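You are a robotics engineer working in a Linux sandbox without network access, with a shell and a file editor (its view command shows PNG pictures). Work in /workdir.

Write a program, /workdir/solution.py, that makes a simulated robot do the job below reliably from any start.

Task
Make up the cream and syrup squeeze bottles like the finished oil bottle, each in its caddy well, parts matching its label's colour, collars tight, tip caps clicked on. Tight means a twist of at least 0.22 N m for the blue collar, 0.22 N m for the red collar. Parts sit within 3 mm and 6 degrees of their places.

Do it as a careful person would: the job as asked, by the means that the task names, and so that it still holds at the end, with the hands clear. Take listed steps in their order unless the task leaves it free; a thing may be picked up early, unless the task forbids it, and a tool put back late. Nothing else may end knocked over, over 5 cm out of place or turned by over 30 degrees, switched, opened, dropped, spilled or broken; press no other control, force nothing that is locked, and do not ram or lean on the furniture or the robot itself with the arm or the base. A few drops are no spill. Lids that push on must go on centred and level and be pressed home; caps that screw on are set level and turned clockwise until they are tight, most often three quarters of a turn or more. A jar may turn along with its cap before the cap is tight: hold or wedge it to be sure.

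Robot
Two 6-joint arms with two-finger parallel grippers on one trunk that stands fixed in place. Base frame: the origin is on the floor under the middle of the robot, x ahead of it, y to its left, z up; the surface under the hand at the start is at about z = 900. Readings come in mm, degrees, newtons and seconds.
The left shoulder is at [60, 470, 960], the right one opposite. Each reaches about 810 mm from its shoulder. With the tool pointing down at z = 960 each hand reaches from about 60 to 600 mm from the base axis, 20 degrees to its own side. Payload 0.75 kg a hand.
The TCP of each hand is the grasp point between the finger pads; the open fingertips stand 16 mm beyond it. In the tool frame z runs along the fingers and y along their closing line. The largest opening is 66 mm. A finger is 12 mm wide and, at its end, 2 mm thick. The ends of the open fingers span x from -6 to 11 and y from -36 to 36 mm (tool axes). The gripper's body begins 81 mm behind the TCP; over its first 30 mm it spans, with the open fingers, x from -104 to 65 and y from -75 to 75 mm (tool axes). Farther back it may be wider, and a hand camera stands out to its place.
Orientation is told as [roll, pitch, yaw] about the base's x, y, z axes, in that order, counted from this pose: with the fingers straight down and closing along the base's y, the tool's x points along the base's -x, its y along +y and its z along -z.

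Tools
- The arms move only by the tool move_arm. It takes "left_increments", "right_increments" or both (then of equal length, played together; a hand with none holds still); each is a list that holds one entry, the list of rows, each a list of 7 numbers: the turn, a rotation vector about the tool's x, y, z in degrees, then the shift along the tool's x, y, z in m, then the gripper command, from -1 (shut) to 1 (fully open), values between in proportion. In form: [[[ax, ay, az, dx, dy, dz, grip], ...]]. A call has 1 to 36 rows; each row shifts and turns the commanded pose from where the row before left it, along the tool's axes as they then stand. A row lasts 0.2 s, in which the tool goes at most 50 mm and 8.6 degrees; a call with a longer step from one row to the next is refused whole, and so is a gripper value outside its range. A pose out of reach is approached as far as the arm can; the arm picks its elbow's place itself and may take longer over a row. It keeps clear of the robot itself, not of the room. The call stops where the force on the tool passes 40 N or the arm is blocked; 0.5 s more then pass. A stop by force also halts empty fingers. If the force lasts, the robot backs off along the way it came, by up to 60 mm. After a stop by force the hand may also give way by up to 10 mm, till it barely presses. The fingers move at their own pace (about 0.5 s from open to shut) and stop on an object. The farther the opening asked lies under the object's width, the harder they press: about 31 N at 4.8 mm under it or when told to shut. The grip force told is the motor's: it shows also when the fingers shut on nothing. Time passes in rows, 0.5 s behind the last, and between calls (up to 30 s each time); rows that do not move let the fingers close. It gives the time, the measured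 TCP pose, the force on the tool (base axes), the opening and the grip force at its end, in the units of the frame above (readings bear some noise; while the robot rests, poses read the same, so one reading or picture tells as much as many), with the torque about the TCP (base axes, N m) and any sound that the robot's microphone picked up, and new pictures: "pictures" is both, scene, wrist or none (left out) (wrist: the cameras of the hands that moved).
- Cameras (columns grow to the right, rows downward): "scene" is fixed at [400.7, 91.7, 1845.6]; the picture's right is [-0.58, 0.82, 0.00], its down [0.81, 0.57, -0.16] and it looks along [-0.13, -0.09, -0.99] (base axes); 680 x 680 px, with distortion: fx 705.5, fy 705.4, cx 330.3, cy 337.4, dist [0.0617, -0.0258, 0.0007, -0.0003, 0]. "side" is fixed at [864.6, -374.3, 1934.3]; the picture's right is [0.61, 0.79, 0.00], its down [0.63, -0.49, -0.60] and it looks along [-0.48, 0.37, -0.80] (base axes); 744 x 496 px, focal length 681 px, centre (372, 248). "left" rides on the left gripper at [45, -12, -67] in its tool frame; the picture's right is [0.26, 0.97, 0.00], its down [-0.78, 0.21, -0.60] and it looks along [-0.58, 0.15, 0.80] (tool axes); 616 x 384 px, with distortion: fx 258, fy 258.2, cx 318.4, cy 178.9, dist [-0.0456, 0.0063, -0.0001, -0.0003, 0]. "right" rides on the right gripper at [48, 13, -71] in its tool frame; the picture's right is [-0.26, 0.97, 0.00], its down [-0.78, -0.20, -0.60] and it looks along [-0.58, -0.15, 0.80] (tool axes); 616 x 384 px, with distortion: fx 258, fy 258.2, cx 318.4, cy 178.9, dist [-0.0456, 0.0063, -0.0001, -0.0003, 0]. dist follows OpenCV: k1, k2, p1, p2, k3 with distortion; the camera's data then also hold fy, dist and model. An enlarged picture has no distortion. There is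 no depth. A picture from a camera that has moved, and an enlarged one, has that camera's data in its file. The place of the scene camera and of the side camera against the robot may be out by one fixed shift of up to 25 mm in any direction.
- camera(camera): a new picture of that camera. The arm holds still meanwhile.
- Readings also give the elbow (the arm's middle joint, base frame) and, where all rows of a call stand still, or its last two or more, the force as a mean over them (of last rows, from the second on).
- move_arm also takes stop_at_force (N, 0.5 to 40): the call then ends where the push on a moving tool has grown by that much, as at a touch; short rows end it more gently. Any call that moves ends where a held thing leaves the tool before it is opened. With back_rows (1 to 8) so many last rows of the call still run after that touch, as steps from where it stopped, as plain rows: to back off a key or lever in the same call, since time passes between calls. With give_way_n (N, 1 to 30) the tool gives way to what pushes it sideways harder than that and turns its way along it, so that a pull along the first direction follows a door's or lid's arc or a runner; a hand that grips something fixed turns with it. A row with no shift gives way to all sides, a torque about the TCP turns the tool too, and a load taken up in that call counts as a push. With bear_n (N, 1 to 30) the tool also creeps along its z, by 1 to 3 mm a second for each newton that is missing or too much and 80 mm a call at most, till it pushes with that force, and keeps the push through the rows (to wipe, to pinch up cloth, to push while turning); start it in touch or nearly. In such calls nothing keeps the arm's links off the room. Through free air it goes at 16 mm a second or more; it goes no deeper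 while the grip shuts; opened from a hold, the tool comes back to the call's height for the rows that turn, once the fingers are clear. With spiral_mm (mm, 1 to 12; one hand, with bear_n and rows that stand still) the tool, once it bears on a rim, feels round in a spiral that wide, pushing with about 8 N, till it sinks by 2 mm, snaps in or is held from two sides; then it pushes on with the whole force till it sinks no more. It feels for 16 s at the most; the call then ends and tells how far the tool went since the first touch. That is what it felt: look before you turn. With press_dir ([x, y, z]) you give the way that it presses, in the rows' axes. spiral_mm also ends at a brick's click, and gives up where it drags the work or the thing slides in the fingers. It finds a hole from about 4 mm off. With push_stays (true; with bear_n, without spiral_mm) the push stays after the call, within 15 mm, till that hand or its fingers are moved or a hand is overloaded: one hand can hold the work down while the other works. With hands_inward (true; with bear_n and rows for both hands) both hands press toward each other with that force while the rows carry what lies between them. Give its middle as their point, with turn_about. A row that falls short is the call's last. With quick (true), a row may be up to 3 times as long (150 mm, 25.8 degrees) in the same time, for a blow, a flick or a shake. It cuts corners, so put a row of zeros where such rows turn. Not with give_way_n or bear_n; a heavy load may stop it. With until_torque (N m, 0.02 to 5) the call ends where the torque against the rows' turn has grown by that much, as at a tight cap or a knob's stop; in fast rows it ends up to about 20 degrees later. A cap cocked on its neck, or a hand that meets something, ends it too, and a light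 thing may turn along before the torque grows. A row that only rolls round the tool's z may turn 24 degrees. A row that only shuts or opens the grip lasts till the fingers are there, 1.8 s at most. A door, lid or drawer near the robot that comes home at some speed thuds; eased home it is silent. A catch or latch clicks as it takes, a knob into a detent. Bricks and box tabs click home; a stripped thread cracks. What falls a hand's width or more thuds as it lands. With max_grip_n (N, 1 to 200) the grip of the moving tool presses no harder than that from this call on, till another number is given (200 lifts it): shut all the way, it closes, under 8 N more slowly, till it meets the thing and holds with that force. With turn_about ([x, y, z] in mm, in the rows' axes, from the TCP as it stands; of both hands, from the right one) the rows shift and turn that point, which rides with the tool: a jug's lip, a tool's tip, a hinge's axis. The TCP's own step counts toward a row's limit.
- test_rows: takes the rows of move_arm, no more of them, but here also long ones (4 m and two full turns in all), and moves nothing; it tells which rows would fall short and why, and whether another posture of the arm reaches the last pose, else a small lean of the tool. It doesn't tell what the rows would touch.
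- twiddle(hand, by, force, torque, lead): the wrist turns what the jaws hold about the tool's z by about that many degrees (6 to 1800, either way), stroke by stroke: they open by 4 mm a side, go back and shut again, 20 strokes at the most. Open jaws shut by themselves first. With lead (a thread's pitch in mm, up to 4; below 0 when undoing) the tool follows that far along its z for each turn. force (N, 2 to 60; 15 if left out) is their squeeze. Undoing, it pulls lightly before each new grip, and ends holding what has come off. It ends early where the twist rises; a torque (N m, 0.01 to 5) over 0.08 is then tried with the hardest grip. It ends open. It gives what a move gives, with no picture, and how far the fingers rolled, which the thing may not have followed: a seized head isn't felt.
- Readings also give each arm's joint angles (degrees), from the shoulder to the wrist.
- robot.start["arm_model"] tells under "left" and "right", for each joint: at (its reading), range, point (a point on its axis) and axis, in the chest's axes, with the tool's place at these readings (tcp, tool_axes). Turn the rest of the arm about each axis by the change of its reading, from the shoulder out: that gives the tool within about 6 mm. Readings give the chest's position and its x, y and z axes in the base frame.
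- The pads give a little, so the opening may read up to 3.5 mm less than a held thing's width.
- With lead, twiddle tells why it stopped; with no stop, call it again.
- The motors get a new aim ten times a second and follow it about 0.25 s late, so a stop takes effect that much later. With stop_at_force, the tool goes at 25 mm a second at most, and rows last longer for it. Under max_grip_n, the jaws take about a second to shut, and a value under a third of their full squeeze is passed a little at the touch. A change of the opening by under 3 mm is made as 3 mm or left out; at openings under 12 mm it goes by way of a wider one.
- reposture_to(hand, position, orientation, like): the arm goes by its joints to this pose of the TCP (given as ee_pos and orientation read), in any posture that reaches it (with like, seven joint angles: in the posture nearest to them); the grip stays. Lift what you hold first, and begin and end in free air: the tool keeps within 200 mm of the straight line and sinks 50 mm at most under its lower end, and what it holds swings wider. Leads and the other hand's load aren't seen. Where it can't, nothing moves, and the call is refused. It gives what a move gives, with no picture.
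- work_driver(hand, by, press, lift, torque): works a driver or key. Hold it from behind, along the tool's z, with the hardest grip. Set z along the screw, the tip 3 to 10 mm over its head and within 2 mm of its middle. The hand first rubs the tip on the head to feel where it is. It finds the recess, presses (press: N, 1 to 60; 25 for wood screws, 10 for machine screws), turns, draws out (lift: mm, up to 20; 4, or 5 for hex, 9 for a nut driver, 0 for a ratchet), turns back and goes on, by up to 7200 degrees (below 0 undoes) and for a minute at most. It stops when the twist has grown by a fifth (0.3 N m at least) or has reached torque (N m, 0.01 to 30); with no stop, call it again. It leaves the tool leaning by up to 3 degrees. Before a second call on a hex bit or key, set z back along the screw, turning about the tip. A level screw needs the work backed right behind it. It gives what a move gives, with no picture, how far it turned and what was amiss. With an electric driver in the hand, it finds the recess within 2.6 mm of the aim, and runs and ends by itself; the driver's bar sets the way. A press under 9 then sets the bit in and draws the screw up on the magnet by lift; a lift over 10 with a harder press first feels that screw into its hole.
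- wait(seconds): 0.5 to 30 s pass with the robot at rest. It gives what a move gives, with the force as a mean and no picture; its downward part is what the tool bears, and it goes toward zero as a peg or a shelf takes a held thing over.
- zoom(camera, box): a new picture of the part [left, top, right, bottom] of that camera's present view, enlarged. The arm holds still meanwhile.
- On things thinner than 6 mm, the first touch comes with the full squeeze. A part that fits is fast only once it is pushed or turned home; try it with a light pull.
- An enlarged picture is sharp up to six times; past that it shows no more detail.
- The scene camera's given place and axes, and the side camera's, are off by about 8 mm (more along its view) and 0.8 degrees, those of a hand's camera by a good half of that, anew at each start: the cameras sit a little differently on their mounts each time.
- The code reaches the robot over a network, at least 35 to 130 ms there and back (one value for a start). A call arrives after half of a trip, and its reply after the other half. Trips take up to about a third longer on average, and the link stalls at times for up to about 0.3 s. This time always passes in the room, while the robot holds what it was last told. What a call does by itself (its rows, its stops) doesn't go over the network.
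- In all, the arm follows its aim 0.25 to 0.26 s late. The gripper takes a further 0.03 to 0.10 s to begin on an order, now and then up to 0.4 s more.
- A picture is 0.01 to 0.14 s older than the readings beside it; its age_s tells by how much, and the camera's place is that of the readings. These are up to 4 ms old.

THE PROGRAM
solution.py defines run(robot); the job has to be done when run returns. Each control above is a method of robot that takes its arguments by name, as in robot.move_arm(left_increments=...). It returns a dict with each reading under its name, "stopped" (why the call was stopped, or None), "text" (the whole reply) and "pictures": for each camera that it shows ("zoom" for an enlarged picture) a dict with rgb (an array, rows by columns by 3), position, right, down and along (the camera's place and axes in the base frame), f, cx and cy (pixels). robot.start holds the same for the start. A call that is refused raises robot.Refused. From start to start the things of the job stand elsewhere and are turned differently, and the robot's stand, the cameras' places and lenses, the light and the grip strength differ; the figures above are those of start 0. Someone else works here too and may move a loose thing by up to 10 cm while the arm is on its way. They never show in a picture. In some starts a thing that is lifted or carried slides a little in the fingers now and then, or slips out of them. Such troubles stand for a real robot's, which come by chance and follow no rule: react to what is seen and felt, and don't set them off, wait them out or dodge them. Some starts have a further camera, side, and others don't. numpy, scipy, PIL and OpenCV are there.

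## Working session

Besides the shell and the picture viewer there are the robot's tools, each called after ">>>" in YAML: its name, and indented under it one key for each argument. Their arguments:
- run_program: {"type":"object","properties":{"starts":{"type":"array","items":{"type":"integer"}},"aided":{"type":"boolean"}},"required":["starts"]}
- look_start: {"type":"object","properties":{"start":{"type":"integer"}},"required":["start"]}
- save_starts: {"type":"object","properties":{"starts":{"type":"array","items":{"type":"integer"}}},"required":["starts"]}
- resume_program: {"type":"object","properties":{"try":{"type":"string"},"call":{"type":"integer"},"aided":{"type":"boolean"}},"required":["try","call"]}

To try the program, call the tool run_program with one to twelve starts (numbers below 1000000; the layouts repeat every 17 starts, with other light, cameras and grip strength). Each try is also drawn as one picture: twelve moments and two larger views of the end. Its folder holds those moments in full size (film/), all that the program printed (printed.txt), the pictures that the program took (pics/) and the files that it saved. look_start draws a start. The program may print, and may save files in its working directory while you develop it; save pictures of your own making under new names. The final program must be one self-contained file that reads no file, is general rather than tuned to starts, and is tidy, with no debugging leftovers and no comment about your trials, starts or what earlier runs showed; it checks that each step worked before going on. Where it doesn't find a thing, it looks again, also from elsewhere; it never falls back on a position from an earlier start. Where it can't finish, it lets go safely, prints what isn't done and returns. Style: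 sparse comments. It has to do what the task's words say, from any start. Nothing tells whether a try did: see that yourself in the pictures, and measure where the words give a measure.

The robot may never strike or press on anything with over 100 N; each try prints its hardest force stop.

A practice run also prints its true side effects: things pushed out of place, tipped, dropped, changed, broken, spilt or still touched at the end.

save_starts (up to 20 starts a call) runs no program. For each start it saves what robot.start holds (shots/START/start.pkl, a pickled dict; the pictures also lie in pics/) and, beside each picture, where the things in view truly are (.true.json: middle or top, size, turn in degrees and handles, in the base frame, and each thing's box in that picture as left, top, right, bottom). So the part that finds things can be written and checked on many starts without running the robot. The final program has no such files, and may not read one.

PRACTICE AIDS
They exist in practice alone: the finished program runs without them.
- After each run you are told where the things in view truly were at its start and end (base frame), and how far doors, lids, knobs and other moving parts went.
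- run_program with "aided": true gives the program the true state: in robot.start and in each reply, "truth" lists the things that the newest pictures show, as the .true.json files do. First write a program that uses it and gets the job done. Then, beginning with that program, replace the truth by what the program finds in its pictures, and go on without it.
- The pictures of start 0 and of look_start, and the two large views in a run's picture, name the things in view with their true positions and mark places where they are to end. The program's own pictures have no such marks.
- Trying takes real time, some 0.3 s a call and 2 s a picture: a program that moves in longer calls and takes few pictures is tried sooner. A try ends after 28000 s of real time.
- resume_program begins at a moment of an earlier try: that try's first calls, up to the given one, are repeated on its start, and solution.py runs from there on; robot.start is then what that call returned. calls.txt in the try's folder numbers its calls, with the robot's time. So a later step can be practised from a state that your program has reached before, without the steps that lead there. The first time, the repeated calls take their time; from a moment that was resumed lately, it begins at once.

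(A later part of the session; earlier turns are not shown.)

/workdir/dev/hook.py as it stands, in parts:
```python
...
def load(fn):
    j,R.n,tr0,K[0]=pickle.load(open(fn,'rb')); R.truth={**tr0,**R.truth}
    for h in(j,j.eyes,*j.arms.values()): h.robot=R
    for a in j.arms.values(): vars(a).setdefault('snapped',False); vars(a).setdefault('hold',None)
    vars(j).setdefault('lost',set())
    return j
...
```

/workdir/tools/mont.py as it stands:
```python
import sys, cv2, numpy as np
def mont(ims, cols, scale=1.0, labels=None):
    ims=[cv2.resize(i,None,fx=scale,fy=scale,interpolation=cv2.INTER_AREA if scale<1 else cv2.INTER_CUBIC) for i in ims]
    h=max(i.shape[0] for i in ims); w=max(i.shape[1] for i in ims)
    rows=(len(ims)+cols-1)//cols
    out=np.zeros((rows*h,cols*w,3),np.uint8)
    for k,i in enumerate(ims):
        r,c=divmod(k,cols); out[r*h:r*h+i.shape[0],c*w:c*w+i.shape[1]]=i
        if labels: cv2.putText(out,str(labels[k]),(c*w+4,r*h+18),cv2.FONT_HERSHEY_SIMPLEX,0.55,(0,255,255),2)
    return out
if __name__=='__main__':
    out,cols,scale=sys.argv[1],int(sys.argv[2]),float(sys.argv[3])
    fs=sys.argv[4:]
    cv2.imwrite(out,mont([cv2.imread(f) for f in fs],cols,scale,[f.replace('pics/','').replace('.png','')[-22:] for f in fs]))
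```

```bash
cd /workdir; cut -c1-210 runs/018_start208/log.txt | sed -n 1,95p
```

```text
[0 0s] == survey  (checkpoint 0) real 0s cpu 2s pics 4
[1 6s]     l 22 [ 230.  450. 1160.    0.   10.] miss [ 1.1 -0.5 -1. ] turn 0.3 F [ 3.7 -3.   6.3] Tz 0.07 w66.0 --++-- 
[2 14s]     r 33 [ 230. -450. 1160.   -0.   10.] miss [ 0.4  1.2 -1.3] turn 0.8 F [4.8 2.  5.1] Tz 0.00 w66.0 --+++- 
[3 14s]   pic1 scene  S0 
[4 14s]   pic2 confirm scene caddy [464.  57. 900.] True 0.88
[5 14s]   pic3 confirm scene green oil [509.57 287.68 900.  ] True 0.39
[6 14s]   pic4 confirm scene blue collar [335.32   9.93 900.  ] True 0.92
[7 14s]   pic5 confirm scene red collar [489.92 -87.63 900.  ] True 0.89
[8 14s]   pic6 confirm scene blue nozzle [364.12 217.81 900.  ] True 0.94
[9 14s]   pic7 confirm scene red nozzle [ 499.85 -160.68  900.  ] True 0.97
[10 14s]   pic8 confirm scene red bottle [ 360.51 -120.98  900.  ] True 0.91
[11 14s]   pic9 confirm scene blue cap [334.29 263.31 900.  ] True 0.89
[12 14s]   pic10 confirm scene red cap [ 432.59 -111.51  900.  ] True 1.00
[13 14s]   pic11 scene ccad:0.87/0.6 goil:0.84/0.6 bcol:0.93/0.6 rcol:0.95/0.6 bnoz:0.98/0.6 rnoz:0.98/0.6 rbot:0.78/0.7 bcap:0.98/0.6 rcap:1.00/0.6 S2 
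[14 14s]   pic12 side ccad:0.95/13.6 goil:0.89/16.0 bcol:0.99/13.1 rcol:0.97/12.7 bnoz:0.97/15.0 rnoz:0.93/12.3 rbot:0.86/12.2 bcap:1.00/15.5 rcap:1.00/12.4 S3 
[15 14s]   pic13 confirm side blue bottle [424.85 315.5  900.  ] True 0.96
[16 31s]     l 9 [ 210.  270. 1160.  -20.   30.] miss [0.1 1.6 3.3] turn 0.2 F [ 0.5  2.7 -0.7] Tz 0.06 w66.0 ++---+ 
[17 31s]   pic14 left ccad:0.98/51.4 goil:0.79/52.6 bcol:0.98/55.4 rcol:0.95/55.4 bnoz:0.90/52.2 rnoz:0.82/58.6 bbot:0.88/54.2 rbot:0.93/60.2 bcap:1.00/53.1 rcap:1.00/58.0 S8 
[17 31s]   pic15 left l-1:0.75/0.0 l1:0.91/0.0 S2 
[18 40s]     l 24 [ 260.   90. 1135.    5.   30.] miss [ 0.33 -0.3   0.75] turn 0.7 F [-2.2  9.9 -6.6] Tz -0.15 w66.0 ++--++ 
[19 40s]   pic16 left ccad:0.98/1.9 goil:0.82/2.3 rcol:0.98/1.9 bnoz:0.91/1.8 rnoz:0.92/1.9 bbot:0.92/2.2 rbot:1.00/1.7 bcap:1.00/1.8 rcap:1.00/1.8 S9 
[19 40s]   pic17 left l-1:0.95/0.0 l1:0.93/0.0 S0 
[20 48s]     l 24 [ 420.  340. 1160.  -80.   25.] miss [-0.62 -0.78  1.5 ] turn 0.4 F [-9.1  0.6 -7.9] Tz 0.12 w66.0 -+-++- 
[21 48s]   pic18 left ccad:0.92/12.5 goil:0.96/9.8 rcol:1.00/14.9 bnoz:0.94/10.1 rnoz:0.88/16.2 bbot:0.79/9.3 rbot:0.90/15.3 rcap:1.00/15.3 S10 
[21 48s]   pic19 left l-1:0.80/0.0 l1:0.91/0.0 S0 
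[22 55s]     l 22 [ 230.  450. 1160.    0.   10.] miss [ 1.01 -0.41 -2.16] turn 0.6 F [ 3.2 -1.1  3.9] Tz -0.05 w66.0 --+-++ 
[23 58s]     r 9 [ 210. -270. 1160.   20.   30.] miss [ 0.5 -1.2  3.6] turn 0.1 F [-0.3 -3.4 -2.6] Tz -0.09 w66.0 ++---+ 
[24 58s]   pic20 right ccad:1.00/27.5 bcol:0.84/26.5 rcol:0.74/25.2 bnoz:0.72/30.4 rnoz:0.77/24.3 rbot:0.78/25.1 rcap:1.00/25.0 S8 
[24 58s]   pic21 right r-1:0.79/0.0 r1:0.95/0.0 S2 
[25 68s]     r 24 [ 260.  -90. 1135.   -5.   30.] miss [ 4.17  0.2  -0.88] turn 0.3 F [ -1.7 -10.2  -6.8] Tz 0.07 w66.0 ++--++ 
[26 68s]   pic22 right ccad:0.98/1.7 rcol:0.86/2.0 rnoz:0.94/2.2 rbot:0.81/1.9 S3 
[26 68s]   pic23 right r-1:1.00/0.0 r1:1.00/0.0 S0 
[27 75s]     r 24 [ 420. -340. 1160.   80.   25.] miss [-1.08  1.99  1.49] turn 0.4 F [-9.9 -1.4 -9.2] Tz -0.18 w66.0 -+-++- 
[28 75s]   pic24 right ccad:0.97/4.4 goil:0.65/4.3 rcol:0.85/4.6 rnoz:0.89/4.8 bbot:0.65/4.3 rbot:0.79/4.4 rcap:1.00/4.5 S7 FAILED {'blue nozzle': 0.79, 'blue cap': 1.0}
[28 75s]   pic25 retrace right blue nozzle True 0.61
[28 75s]   pic26 retrace right blue cap False 0.54
[28 75s]   pic27 right r-1:0.88/0.0 r1:0.88/0.0 S1 
[29 84s]     r 22 [ 230. -450. 1160.   -0.   10.] miss [-0.65 -0.24 -3.45] turn 0.8 F [ 5.2 -0.7  5.4] Tz 0.06 w66.0 --+-++ 
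[30 84s]   pic28 scene ccad:0.79/0.2 goil:0.81/0.1 bcol:0.93/0.2 rcol:0.97/0.2 bnoz:0.97/2.7 rnoz:0.98/0.2 bbot:0.67/0.1 rbot:0.76/0.2 rcap:1.00/0.2 S12 
[31 84s]   pic29 confirm scene blue cap [345.74 270.49 900.  ] True 0.89
[31 84s]   pic30 scene ccad:0.82/0.2 goil:0.81/0.1 bcol:0.93/0.2 rcol:0.95/0.2 bnoz:0.98/0.2 rnoz:0.98/0.2 bbot:0.66/0.1 rbot:0.76/0.2 bcap:1.00/0.3 rcap:1.00/0.2 S1 
[33 96s]     l 35 [ 576.5  366.3 1112.4  -74.5   47.2] miss [0.95 1.95 2.91] turn 0.6 F [-13.6  -2.5  -5.8] Tz 0.19 w66.0 -+-++- 
[34 96s]   pic31 left ccad:0.80/3.1 goil:0.95/2.3 bcol:1.00/3.6 rcol:0.88/3.5 rnoz:0.87/3.7 rbot:0.88/3.9 rcap:1.00/3.7 S6 
[35 101s]     l 14 [ 476.1  356.2 1103.8 -129.9   16.4] miss [-1.25  0.07  3.45] turn 0.8 F [17.6 -2.5  7.7] Tz -0.06 w66.0 +-+--- 
[36 101s]   pic32 left ccad:0.95/0.5 goil:0.91/0.6 bcol:0.95/0.5 bnoz:0.95/0.3 bbot:0.91/0.6 rbot:0.93/0.8 bcap:0.96/0.4 rcap:1.00/0.9 S3 
[37 106s]     l 9 [ 521.9  305.2 1127.4  -93.9   37.5] miss [ 0.17  1.18 -0.72] turn 0.6 F [14.2 -2.1  6. ] Tz -0.14 w66.0 --++-+ 
[38 106s]   pic33 left ccad:0.88/1.3 goil:0.97/1.0 bcol:0.96/1.6 rcol:0.98/1.5 rnoz:0.88/1.6 rbot:0.99/1.7 rcap:1.00/1.6 S4 
[39 108s]     l 4 [ 543.2  321.6 1103.8  -77.6   27.3] miss [ 0.34 -0.67  0.61] turn 0.4 F [17.1 -1.4  8. ] Tz -0.16 w66.0 +-+--+ 
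[40 108s]   pic34 left ccad:0.82/1.7 goil:0.95/1.2 bcol:0.97/2.1 rcol:1.00/2.0 rnoz:0.95/2.2 S10 
[41 112s]     l 6 [ 591.   296.6 1097.   -70.4   39.6] miss [  2.98   1.63 -14.37] turn 1.4 F [ 8.3 -2.7  5.7] Tz -0.09 w66.0 --++-- 
[42 112s]   pic35 left ccad:0.80/1.2 rcol:0.97/1.4 rnoz:0.90/1.5 rbot:0.90/1.7 rcap:1.00/1.5 S4 
[43 115s]     l 4 [ 555.2  309.  1117.2  -68.    29. ] miss [-1.97 -1.14  8.76] turn 1.1 F [-2.2  0.8 -5.9] Tz 0.06 w66.0 +---++ 
[44 115s]   pic36 left ccad:0.84/0.9 goil:0.94/1.1 bcol:0.99/1.2 rbot:0.91/1.1 rcap:1.00/1.0 S6 
[45 118s]     l 5 [ 586.3  406.2 1111.8  -63.7   46.5] miss [-0.57  1.36  0.15] turn 0.6 F [ 1.9 -0.8  4.2] Tz -0.10 w66.0 -+++-- 
[46 118s]   pic37 left ccad:0.80/0.9 goil:0.82/1.0 rcol:0.85/0.9 rnoz:0.90/0.9 rbot:0.93/0.9 rcap:0.96/0.9 S3 
[47 122s]     l 8 [ 509.4  285.2 1112.3 -100.7   33.9] miss [ 0.03 -1.74  2.35] turn 0.5 F [-13.4   2.   -6.7] Tz 0.15 w66.0 ++--+- 
[48 122s]   pic38 left ccad:0.87/1.9 goil:0.90/1.6 bcol:1.00/2.1 rcol:0.93/2.2 rnoz:0.95/2.3 rbot:0.94/2.3 rcap:1.00/2.3 S13 
[48 122s] TROUBLE the labels of the wells are not to be seen
[48 122s] == survey  (checkpoint 48) real 271s cpu 41s pics 33
[50 132s]     l 36 [ 230.  450. 1160.    0.   10.] miss [-1.85  1.56 -2.17] turn 0.6 F [ 3.9 -1.4  5. ] Tz -0.04 w66.0 --+-++ 
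[51 132s]   pic39 scene ccad:0.82/0.1 goil:0.83/0.1 bcol:0.93/0.1 rcol:0.97/0.1 bnoz:0.97/0.1 rnoz:0.97/0.2 bbot:0.69/0.1 rbot:0.79/0.1 bcap:1.00/0.1 rcap:1.00/0.1 S1 
[52 136s]     l 9 [ 210.  270. 1160.  -20.   30.] miss [ 0.44 -0.75  0.93] turn 0.6 F [-0.3  4.6 -4.9] Tz 0.09 w66.0 ++---+ 
[53 136s]   pic40 left ccad:0.96/1.4 goil:0.87/1.1 bcol:0.98/1.3 rcol:1.00/1.9 bnoz:0.90/0.8 rnoz:0.88/2.1 bbot:0.90/0.8 rbot:0.96/1.7 bcap:1.00/0.6 rcap:1.00/1.8 S4 
[53 136s]   pic41 left l-1:0.82/0.0 l1:0.85/0.0 S0 
[54 144s]     l 24 [ 260.   90. 1135.    5.   30.] miss [-0.29  0.11  0.65] turn 0.3 F [-2.3 10.1 -7. ] Tz -0.15 w66.0 ++--++ 
[55 144s]   pic42 left ccad:0.98/0.7 goil:0.83/0.5 rcol:0.98/0.8 bnoz:0.84/0.5 rnoz:0.90/0.9 bbot:0.94/0.5 rbot:0.89/0.8 bcap:1.00/0.5 rcap:1.00/0.8 S2 
[55 144s]   pic43 left l-1:0.94/0.0 l1:0.95/0.0 S0 
[56 151s]     l 24 [ 420.  340. 1160.  -80.   25.] miss [ 0.6  -0.28  1.95] turn 0.2 F [-9.3  0.2 -7.1] Tz 0.11 w66.0 -+-++- 
[57 151s]   pic44 left ccad:0.87/0.7 goil:0.97/0.6 bcol:1.00/0.7 rcol:0.98/0.7 bnoz:0.99/0.6 rnoz:0.93/0.8 bbot:0.81/0.6 rbot:0.84/0.7 rcap:1.00/0.7 S2 
[57 151s]   pic45 left l-1:0.80/0.0 l1:0.82/0.0 S0 
[58 158s]     l 22 [ 230.  450. 1160.    0.   10.] miss [ 0.31  1.64 -2.96] turn 0.5 F [ 4.8 -2.9  4.7] Tz -0.05 w66.0 --+-++ 
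[59 162s]     r 9 [ 210. -270. 1160.   20.   30.] miss [ 1.98 -0.2   0.31] turn 0.2 F [-1.4 -2.5 -1.6] Tz -0.12 w66.0 ++---+ 
[60 162s]   pic46 right ccad:0.98/1.0 bcol:0.79/1.0 rcol:0.76/1.1 bnoz:0.76/1.0 rnoz:0.83/1.1 bbot:0.64/1.0 rbot:0.83/1.0 rcap:1.00/1.0 S3 
[60 162s]   pic47 right r-1:0.76/0.0 r1:0.91/0.0 S0 
[61 169s]     r 24 [ 260.  -90. 1135.   -5.   30.] miss [ 0.87 -0.1   0.55] turn 0.4 F [ -3.  -11.7  -7.9] Tz 0.20 w66.0 ++--++ 
[62 169s]   pic48 right ccad:0.98/0.8 rcol:0.85/0.9 rnoz:0.86/1.0 rbot:0.82/0.9 S2 
[62 169s]   pic49 right r-1:1.00/0.0 r1:0.96/0.0 S0 
[63 176s]     r 24 [ 420. -340. 1160.   80.   25.] miss [-1.34  2.71  1.53] turn 0.2 F [-10.   -0.2  -8. ] Tz -0.17 w66.0 -+-++- 
[64 176s]   pic50 right ccad:0.96/0.3 goil:0.72/0.7 rcol:0.88/0.2 rnoz:0.86/0.3 bbot:0.63/0.8 rbot:0.79/0.3 rcap:0.97/0.3 S2 FAILED {'blue nozzle': 0.77, 'blue cap': 1.0}
[64 176s]   pic51 retrace right blue nozzle False 0.51
[64 176s]   pic52 retrace right blue cap False 0.42
[65 176s]   pic53 confirm right blue cap [373.85 231.58 900.  ] False 0.00
[65 176s]   pic54 right r-1:0.90/0.0 r1:0.95/0.0 S0 
[66 185s]     r 22 [ 230. -450. 1160.   -0.   10.] miss [ 0.1  -0.34 -3.75] turn 1.0 F [ 4.1 -0.3  4.9] Tz 0.05 w66.0 --+-++ 
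[67 185s]   pic55 scene ccad:0.81/0.1 goil:0.84/0.1 bcol:0.93/0.1 rcol:0.95/0.1 rnoz:0.97/0.1 bbot:0.69/0.1 rbot:0.76/0.1 rcap:1.00/0.1 S0 
[68 185s]   pic56 confirm scene blue nozzle [374.29 224.89 900.  ] True 0.94
[69 185s]   pic57 confirm scene blue cap [345.47 271.07 900.  ] True 0.90
[69 185s]   pic58 scene ccad:0.83/0.1 goil:0.83/0.1 bcol:0.93/0.1 rcol:0.97/0.1 bnoz:0.97/0.1 rnoz:0.97/0.1 bbot:0.69/0.1 rbot:0.78/0.1 bcap:1.00/0.3 rcap:1.00/0.1 S1 
[71 199s]     l 41 [ 573.8  371.2 1105.8  -88.4   56.1] miss [-0.87 -3.64  3.97] turn 0.5 F [-17.   -2.2  -6. ] Tz 0.22 w66.0 ++-+++ 
[72 199s]   pic59 left ccad:0.73/2.0 goil:0.95/1.5 bcol:0.92/2.2 rcol:0.77/2.3 rnoz:0.88/2.4 rbot:0.92/2.5 S8 
[73 202s] TROUBLE the arm fell short
[75 212s]     l 39 [ 230.  450. 1160.    0.   10.] miss [ 4.28 -2.37 -5.16] turn 1.8 F [4.  0.5 5.1] Tz -0.05 w66.0 +-+-++ 
[75 212s] end real 389s cpu 58s pics 45
```

```bash
cd /workdir; python3 tools/mont.py view/a.png 3 0.8 runs/018_start208/dbg/0{12,24,31,32,33,35,37,38,59}.jpg; ls runs/018_start208/pics | head -50 | tr '\n' ' '; cd dev; python3 - <<'EOF'
from dbg import *
j,n,tr,_=pickle.load(open('/workdir/runs/018_start208/ck_48.pkl','rb')); print(j.eyes.labels)
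j,n,tr,_=pickle.load(open(sorted(__import__('glob').glob('/workdir/runs/017_start208/ck_4*.pkl'))[0],'rb')); print(j.eyes.labels)
L=pickle.load(open('/workdir/runs/018_start208/log.pkl','rb'))
print(L[72][1]['left_increments'][0][:3],len(L[72][1]['left_increments'][0])); print(L[72][2]['text']); print(L[70][2]['text'])
EOF
```

```text
000_left.json 000_left.png 000_right.json 000_right.png 000_scene.json 000_scene.png 000_side.json 000_side.png 005_scene.json 005_scene.png 006_zoom.json 006_zoom.png 007_zoom.json 007_zoom.png 008_zoom.json 008_zoom.png 009_zoom.json 009_zoom.png 011_zoom.json 011_zoom.png 012_zoom.json 012_zoom.png 013_zoom.json 013_zoom.png 014_zoom.json 014_zoom.png 015_zoom.json 015_zoom.png 016_scene.json 016_scene.png 017_side.json 017_side.png 018_zoom.json 018_zoom.png 021_left.json 021_left.png 024_left.json 024_left.png 027_left.json 027_left.png 031_right.json 031_right.png 034_right.json 034_right.png 037_right.json 037_right.png 040_scene.json 040_scene.png 041_zoom.json 041_zoom.png {(1, -1): (np.float64(0.49892782793921553), np.float32(0.0)), (1, 1): (np.float64(0.5086369928267839), np.float32(0.0))}
{(1, -1): (np.float64(0.4993470942999582), np.float32(0.0)), (1, 1): (np.float64(0.512291799187888), np.float32(0.0)), (-1, 1): (np.float64(0.206629929667449), np.float32(-0.61499846))}
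[[-1.0203217499806585, 0.26104404927545866, 1.2119600118279505, -0.020856519728784773, -0.004409934397880103, -0.013204170985033391, 1.0], [-1.0203217499806585, 0.26104404927545866, 1.2119600118279505, -0.02088209037197899, -0.0037318162970455386, -0.013371758179626185, 1.0], [2.552147652021847, 1.918702893137919, 1.5770778016258953, 0.005386664759766971, -0.01730906348367838, -0.013988651638472554, 1.0]] 21
time_s: 202.4
left_ee_pos: [489.2, 440.9, 1138.8]
left_orientation: [-3.4, -45.1, -105.6]
left_ft_force: [16.9, 2.7, 5.5]
left_wrist_torque: [-0.06, -0.19, 0.17]
left_grip_width: 66.0
left_gripper_force: 0.0
left_joint angles: [-12.2, 30.6, 0.0, 41.6, 47.1, 125.5, -96.9]
left_elbow: [259.2, 513.1, 1187.9]
left hand out of reach, approached as far as the arm can: row 8 (row 8: joint 5 at its end (1 is at the shoulder); short by 3.0 mm and 4.0 degrees)
right_ee_pos: [226.8, -445.5, 1163.6]
right_orientation: [0.8, -12.6, -1.6]
right_ft_force: [2.3, -0.1, 1.3]
right_wrist_torque: [0.09, -0.08, 0.06]
right_grip_width: 66.0
right_gripper_force: 0.1
right_joint angles: [10.5, -39.6, 0.0, 104.0, -1.8, 103.1, 11.3]
right_elbow: [-83.0, -496.0, 1228.9]
left joints allow a turn about the tool's z of: [70.0, -270.0]
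chest position: [0.2, -0.1, 960.0]
chest axes: [[1.0, 0.0, 0.0], [0.0, 1.0, 0.0], [0.0, 0.0, 1.0]]
time_s: 198.8
left_ee_pos: [571.8, 374.1, 1096.3]
left_orientation: [-3.0, -53.3, -90.0]
left_ft_force: [-17.0, -2.2, -6.0]
left_mean force: [-16.41, -1.73, -5.76]
left_wrist_torque: [0.09, -0.15, 0.22]
left_grip_width: 66.0
left_gripper_force: 0.0
left_joint angles: [-7.0, 38.0, 0.0, 41.3, 54.6, 104.9, -85.4]
left_elbow: [289.9, 498.0, 1159.9]
right_ee_pos: [227.0, -445.5, 1163.6]
right_orientation: [0.8, -12.6, -1.6]
right_ft_force: [2.0, 0.3, 1.8]
right_mean force: [2.76, -0.06, 1.46]
right_wrist_torque: [0.06, -0.11, 0.03]
right_grip_width: 66.0
right_gripper_force: 0.0
right_joint angles: [10.5, -39.6, 0.0, 104.0, -1.8, 103.1, 11.3]
right_elbow: [-83.0, -496.0, 1228.9]
left joints allow a turn about the tool's z of: [90.0, -260.0]
chest position: [0.2, -0.1, 960.0]
chest axes: [[1.0, 0.0, 0.0], [0.0, 1.0, 0.0], [0.0, 0.0, 1.0]]
```

View /workdir/view/a.png

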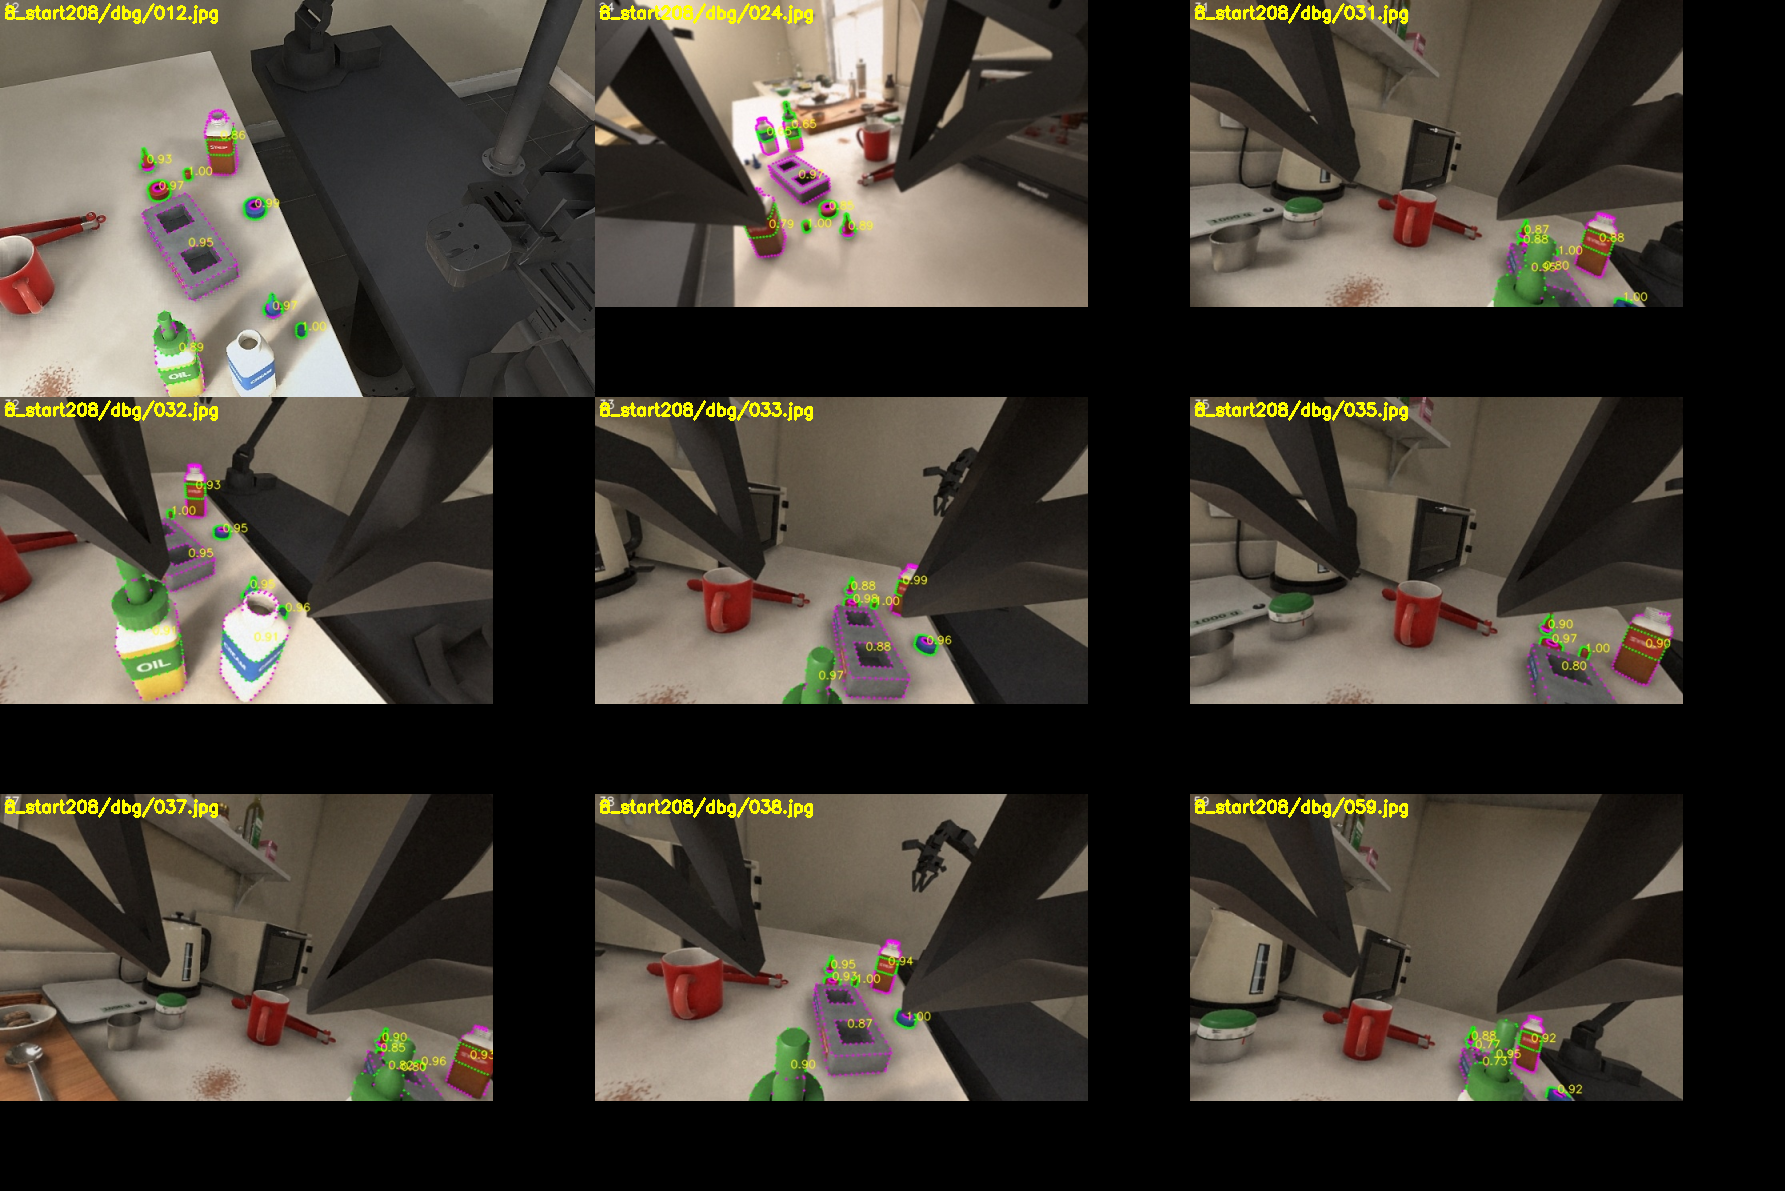

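```bash
cd /workdir; cut -c1-230 runs/018_start216/log.txt | sed -n 14,44p; echo ...; grep -nE '^\[(7[0-4]|32[89]|33[0-9]) ' runs/018_start216/log.txt | cut -c1-230; python3 tools/mont.py view/a.png 3 1 runs/018_start216/dbg/0{13,15,17,19,21,23,24,25,39}.jpg
```

```text
[13 13s]   pic11 scene ccad:0.97/0.2 goil:0.82/0.3 bcol:1.00/0.2 rcol:0.98/0.2 bnoz:0.96/0.1 rnoz:0.96/0.3 rbot:0.76/0.2 bcap:1.00/0.2 rcap:1.00/0.2 S1 
[14 13s]   pic12 side ccad:0.92/6.3 goil:0.90/5.1 bcol:0.98/4.4 rcol:1.00/7.8 bnoz:0.94/3.6 rnoz:0.91/6.8 rbot:0.95/8.2 bcap:1.00/5.4 rcap:1.00/7.9 S4 
[15 13s]   pic13 confirm side blue bottle [507.05 103.08 900.  ] True 0.86
[16 30s]     l 9 [ 210.  270. 1160.  -20.   30.] miss [1.1 2.9 2.5] turn 0.3 F [-0.3  3.4 -3.2] Tz 0.09 w66.1 ++---+ 
[17 30s]   pic14 left ccad:0.92/45.5 goil:0.89/34.8 bcol:0.98/37.7 rcol:0.68/53.0 bnoz:0.92/33.8 rnoz:0.91/53.7 bbot:0.85/42.6 rbot:1.00/56.6 bcap:0.97/40.4 rcap:1.00/58.4 S4 
[17 30s]   pic15 left l-1:0.69/0.0 l1:0.95/0.0 S2 
[18 39s]     l 24 [ 260.   90. 1135.    5.   30.] miss [ 0.13 -0.49 -0.39] turn 0.3 F [-2.3 12.  -7.4] Tz -0.11 w66.1 ++--++ 
[19 39s]   pic16 left ccad:0.93/4.6 goil:0.85/4.5 bcol:1.00/4.2 rcol:0.98/4.9 bnoz:0.89/4.2 bbot:0.88/4.8 bcap:1.00/4.5 S6 
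[19 39s]   pic17 left l-1:0.86/0.0 l1:0.82/0.0 S0 
[20 47s]     l 24 [ 420.  340. 1160.  -80.   25.] miss [-0.52 -1.26  1.18] turn 0.4 F [-11.    0.5  -9. ] Tz 0.13 w66.1 -+-++- 
[21 47s]   pic18 left ccad:0.91/2.7 goil:0.98/3.1 bcol:1.00/2.4 rcol:0.93/2.9 bnoz:0.91/2.4 bbot:0.85/3.3 rbot:0.94/2.9 bcap:1.00/2.7 S3 
[21 47s]   pic19 left l-1:0.88/0.0 l1:0.96/0.0 S1 
[22 54s]     l 22 [ 230.  450. 1160.    0.   10.] miss [-0.64  1.15 -2.2 ] turn 0.5 F [ 4.4 -0.1  4.6] Tz -0.08 w66.1 --+-++ 
[23 57s]     r 9 [ 210. -270. 1160.   20.   30.] miss [ 0.1 -0.7  2.6] turn 0.6 F [-1.3 -5.5 -4.7] Tz -0.07 w66.1 ++---+ 
[24 57s]   pic20 right ccad:0.99/23.0 goil:1.00/40.5 bcol:0.93/31.9 rcol:0.96/16.4 bnoz:0.73/36.9 rnoz:1.00/14.1 bbot:0.90/31.5 rbot:0.86/13.9 bcap:0.64/29.5 rcap:1.00/13.4 S5 
[24 57s]   pic21 right r-1:0.68/0.0 r1:0.79/0.0 S28 
[25 67s]     r 24 [ 260.  -90. 1135.   -5.   30.] miss [-1.16 -0.34  2.08] turn 0.3 F [ -2.6 -12.1  -6.3] Tz 0.14 w66.1 ++--++ 
[26 67s]   pic22 right ccad:0.88/5.5 rcol:0.96/5.4 rnoz:0.94/5.1 bbot:0.86/5.9 rbot:0.81/5.4 bcap:0.98/5.6 rcap:0.98/5.0 S23 
[26 67s]   pic23 right r-1:0.86/0.0 r1:0.92/0.0 S1 
[27 74s]     r 24 [ 420. -340. 1160.   80.   25.] miss [-0.97  1.37  0.56] turn 0.4 F [-9.2  0.  -7.5] Tz -0.14 w66.1 -+-++- 
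[28 74s]   pic24 right ccad:1.00/9.5 bcap:0.94/10.5 S14 FAILED {'green oil': 0.81, 'red collar': 0.22, 'red nozzle': 0.71, 'blue bottle': 0.83, 'red bottle': 0.88}
[28 74s]   pic25 retrace right red bottle True 0.83
[28 74s]   pic26 right r1:0.65/0.0 S0 FAILED {'right finger -1': 0.65}
[28 74s]   pic27 scene ccad:0.93/0.1 goil:0.81/0.1 bcol:1.00/0.1 rcol:0.97/0.1 bnoz:0.95/0.1 rnoz:0.97/0.1 bbot:0.77/0.2 rbot:0.77/2.5 bcap:1.00/0.1 rcap:1.00/0.1 S18 
[28 74s] == prepare  (checkpoint 28) real 198s cpu 30s pics 23
[28 74s] == transfer blue bottle {'cost': 4.0, 'side': 'left', 'grip': 78.5, 'tilt': 49.0, 'take': 5.2, 'put': -8.7, 'spot': None} (checkpoint 28) real 220s cpu 38s pics 23
[29 91s]     r 22 [ 230. -450. 1160.   -0.   10.] miss [-1.47 -0.39 -3.56] turn 0.7 F [4.9 1.2 5.6] Tz 0.02 w66.1 --+-++ 
[30 99s]     l 32 [ 424.1   95.3 1065.2    5.2   49. ] miss [-0.22 -2.24 -0.15] turn 0.5 F [-4.9 10.2 -3.1] Tz -0.22 w66.1 ++--++ 
[31 99s]   pic28 left goil:0.91/0.9 bbot:0.91/0.9 S2 
[31 99s]     blue bottle in None local [521.28 104.15 900.  ] lean 0.0 | at [521.28 104.15 900.  ] lean 0.0 | true [517.0, 103.0] z900.0 yaw -84 tilt 0
[32 102s]     l 5 [ 480.5  100.5 1016.     5.2   49. ] miss [ 0.64 -0.26  0.28] turn 0.4 F [-6.6  9.2 -1. ] Tz 0.27 w66.1 -+---+ 
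...
90:[70 163s]   pic38 right ccad:0.85/0.3 rcol:0.95/0.3 rbot:0.83/2.5 S5 
91:[70 163s]     red bottle in right tool local [46.67  2.07 74.25] lean 144.2 | at [ 421.07 -216.58  918.48] lean 1.7 | true [418.0, -217.0] z919.0 yaw -176 tilt 1
92:[71 169s]     r 17 [ 370.7  -62.  1043.5   81.7   35.8] miss [ 0.29  1.07 -0.91] turn 0.7 F [-8.6 -8.5 -6.9] Tz -0.11 w47.0 ++-++- 
93:[72 169s]   pic39 right  S1 FAILED {'caddy': 0.35, 'blue collar': 0.17, 'blue bottle': 0.31, 'red bottle': 0.71}
94:[72 169s]   pic40 retrace right caddy True 0.84
95:[72 169s]   pic41 retrace right red bottle True 0.87
96:[72 169s]     red bottle in right tool local [46.55  2.68 74.44] lean 144.4 | at [369.53 -55.77 955.27] lean 0.2 | true [371.0, -63.0] z956.0 yaw -97 tilt 0
97:[72 169s]     caddy in None local [421.78   6.55 900.  ] lean 0.0 | at [421.78   6.55 900.  ] lean 0.0 | true [422.0, -1.0] z900.0 yaw 172 tilt 0
98:[73 176s]     r 10 [ 376.1    8.1 1038.6   81.1   35.6] miss [-1.19 -1.36 -4.26] turn 0.4 F [1.1 1.6 2.5] Tz 0.07 w47.0 ++++-- 
99:[74 176s]   pic42 right ccad:0.87/0.9 bbot:0.81/1.1 rbot:0.88/0.3 S10 FAILED {'blue collar': 0.33, 'blue nozzle': 0.65}
100:[74 176s]   pic43 retrace right blue nozzle True 0.80
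101:[74 176s]     red bottle in right tool local [46.46  2.93 74.48] lean 144.5 | at [376.49  15.41 955.24] lean 0.3 | true [377.0, 8.0] z955.0 yaw -98 tilt 1
102:[74 176s]     caddy in None local [421.69   6.23 900.  ] lean 0.0 | at [421.69   6.23 900.  ] lean 0.0 | true [422.0, -1.0] z900.0 yaw 172 tilt 0
394:[329 596s]     r 13 [ 260.3 -222.1 1037.9   51.1   28. ] miss [-1.98  1.3  -1.8 ] turn 0.6 F [-0.3 -1.6  4.1] Tz -0.01 w38.0 ++++-- 
395:[330 596s]   pic101 right ccad:0.91/1.8 bnoz:1.00/1.4 rnoz:0.86/1.7 bbot:0.93/1.9 rbot:1.00/2.1 bcap:0.98/1.7 rcap:1.00/1.7 S10 FAILED {'blue collar': 0.77, 'red collar': 0.64}
396:[330 596s]   pic102 retrace right red collar False 0.40
397:[331 596s]   pic103 scene ccad:0.95/0.5 goil:0.81/0.1 bcol:0.97/0.7 rnoz:0.95/0.0 bbot:0.63/0.1 rbot:0.78/0.4 rcap:1.00/0.0 S8 FAILED {'blue cap': 1.0}
398:[332 596s]   pic104 confirm scene red collar [ 457.27 -141.2   900.  ] True 0.90
399:[332 596s]     red nozzle in None local [ 297.73 -175.56  900.  ] lean 0.0 | at [ 297.73 -175.56  900.  ] lean 0.0 | true [295.0, -176.0] z900.0 yaw -57 tilt 0
400:[333 603s]     r 6 [ 282.2 -194.8  971.7   51.1   28. ] miss [-1.24 -0.19  0.13] turn 0.6 F [0.5 1.1 5.1] Tz 0.04 w38.0 ++++-- 
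401:[334 603s]   pic105 right ccad:1.00/0.2 bcol:0.67/0.3 bnoz:0.82/0.3 rnoz:0.92/0.3 bbot:0.94/0.3 rbot:0.96/0.3 bcap:0.92/0.3 rcap:1.00/0.3 S5 FAILED {'red collar': 0.14}
402:[334 603s]     red nozzle in None local [ 297.94 -175.48  900.  ] lean 0.0 | at [ 297.94 -175.48  900.  ] lean 0.0 | true [295.0, -176.0] z900.0 yaw -57 tilt 0
403:[335 606s]     r 3 [ 289.8 -185.6  949.6   51.1   28. ] miss [-1.46  0.24  0.65] turn 0.2 F [0.4 1.5 5.2] Tz 0.01 w38.0 +++--+ 
404:[336 607s]     r 2 [ 293.3 -181.2  939.    51.1   28. ] miss [0.39 1.13 0.38] turn 0.5 F [-1.4 -3.   2.6] Tz 0.01 w38.0 ++---+ 
405:[337 608s]     r 1 [ 295.7 -178.3  932.    51.1   28. ] miss [2.19 1.33 1.9 ] turn 0.7 F [-6.3 -6.4  0.6] Tz 0.01 w38.0 -+-+-- 
406:[338 609s]     r 1 [ 295.7 -178.3  932.    51.1   28. ] miss [-0.26 -0.59  0.08] turn 0.3 F [-5.8 -4.3 -0.1] Tz 0.01 w38.0 -+-+-- 
407:[339 610s] TROUBLE the fingers did not close on the red nozzle
```

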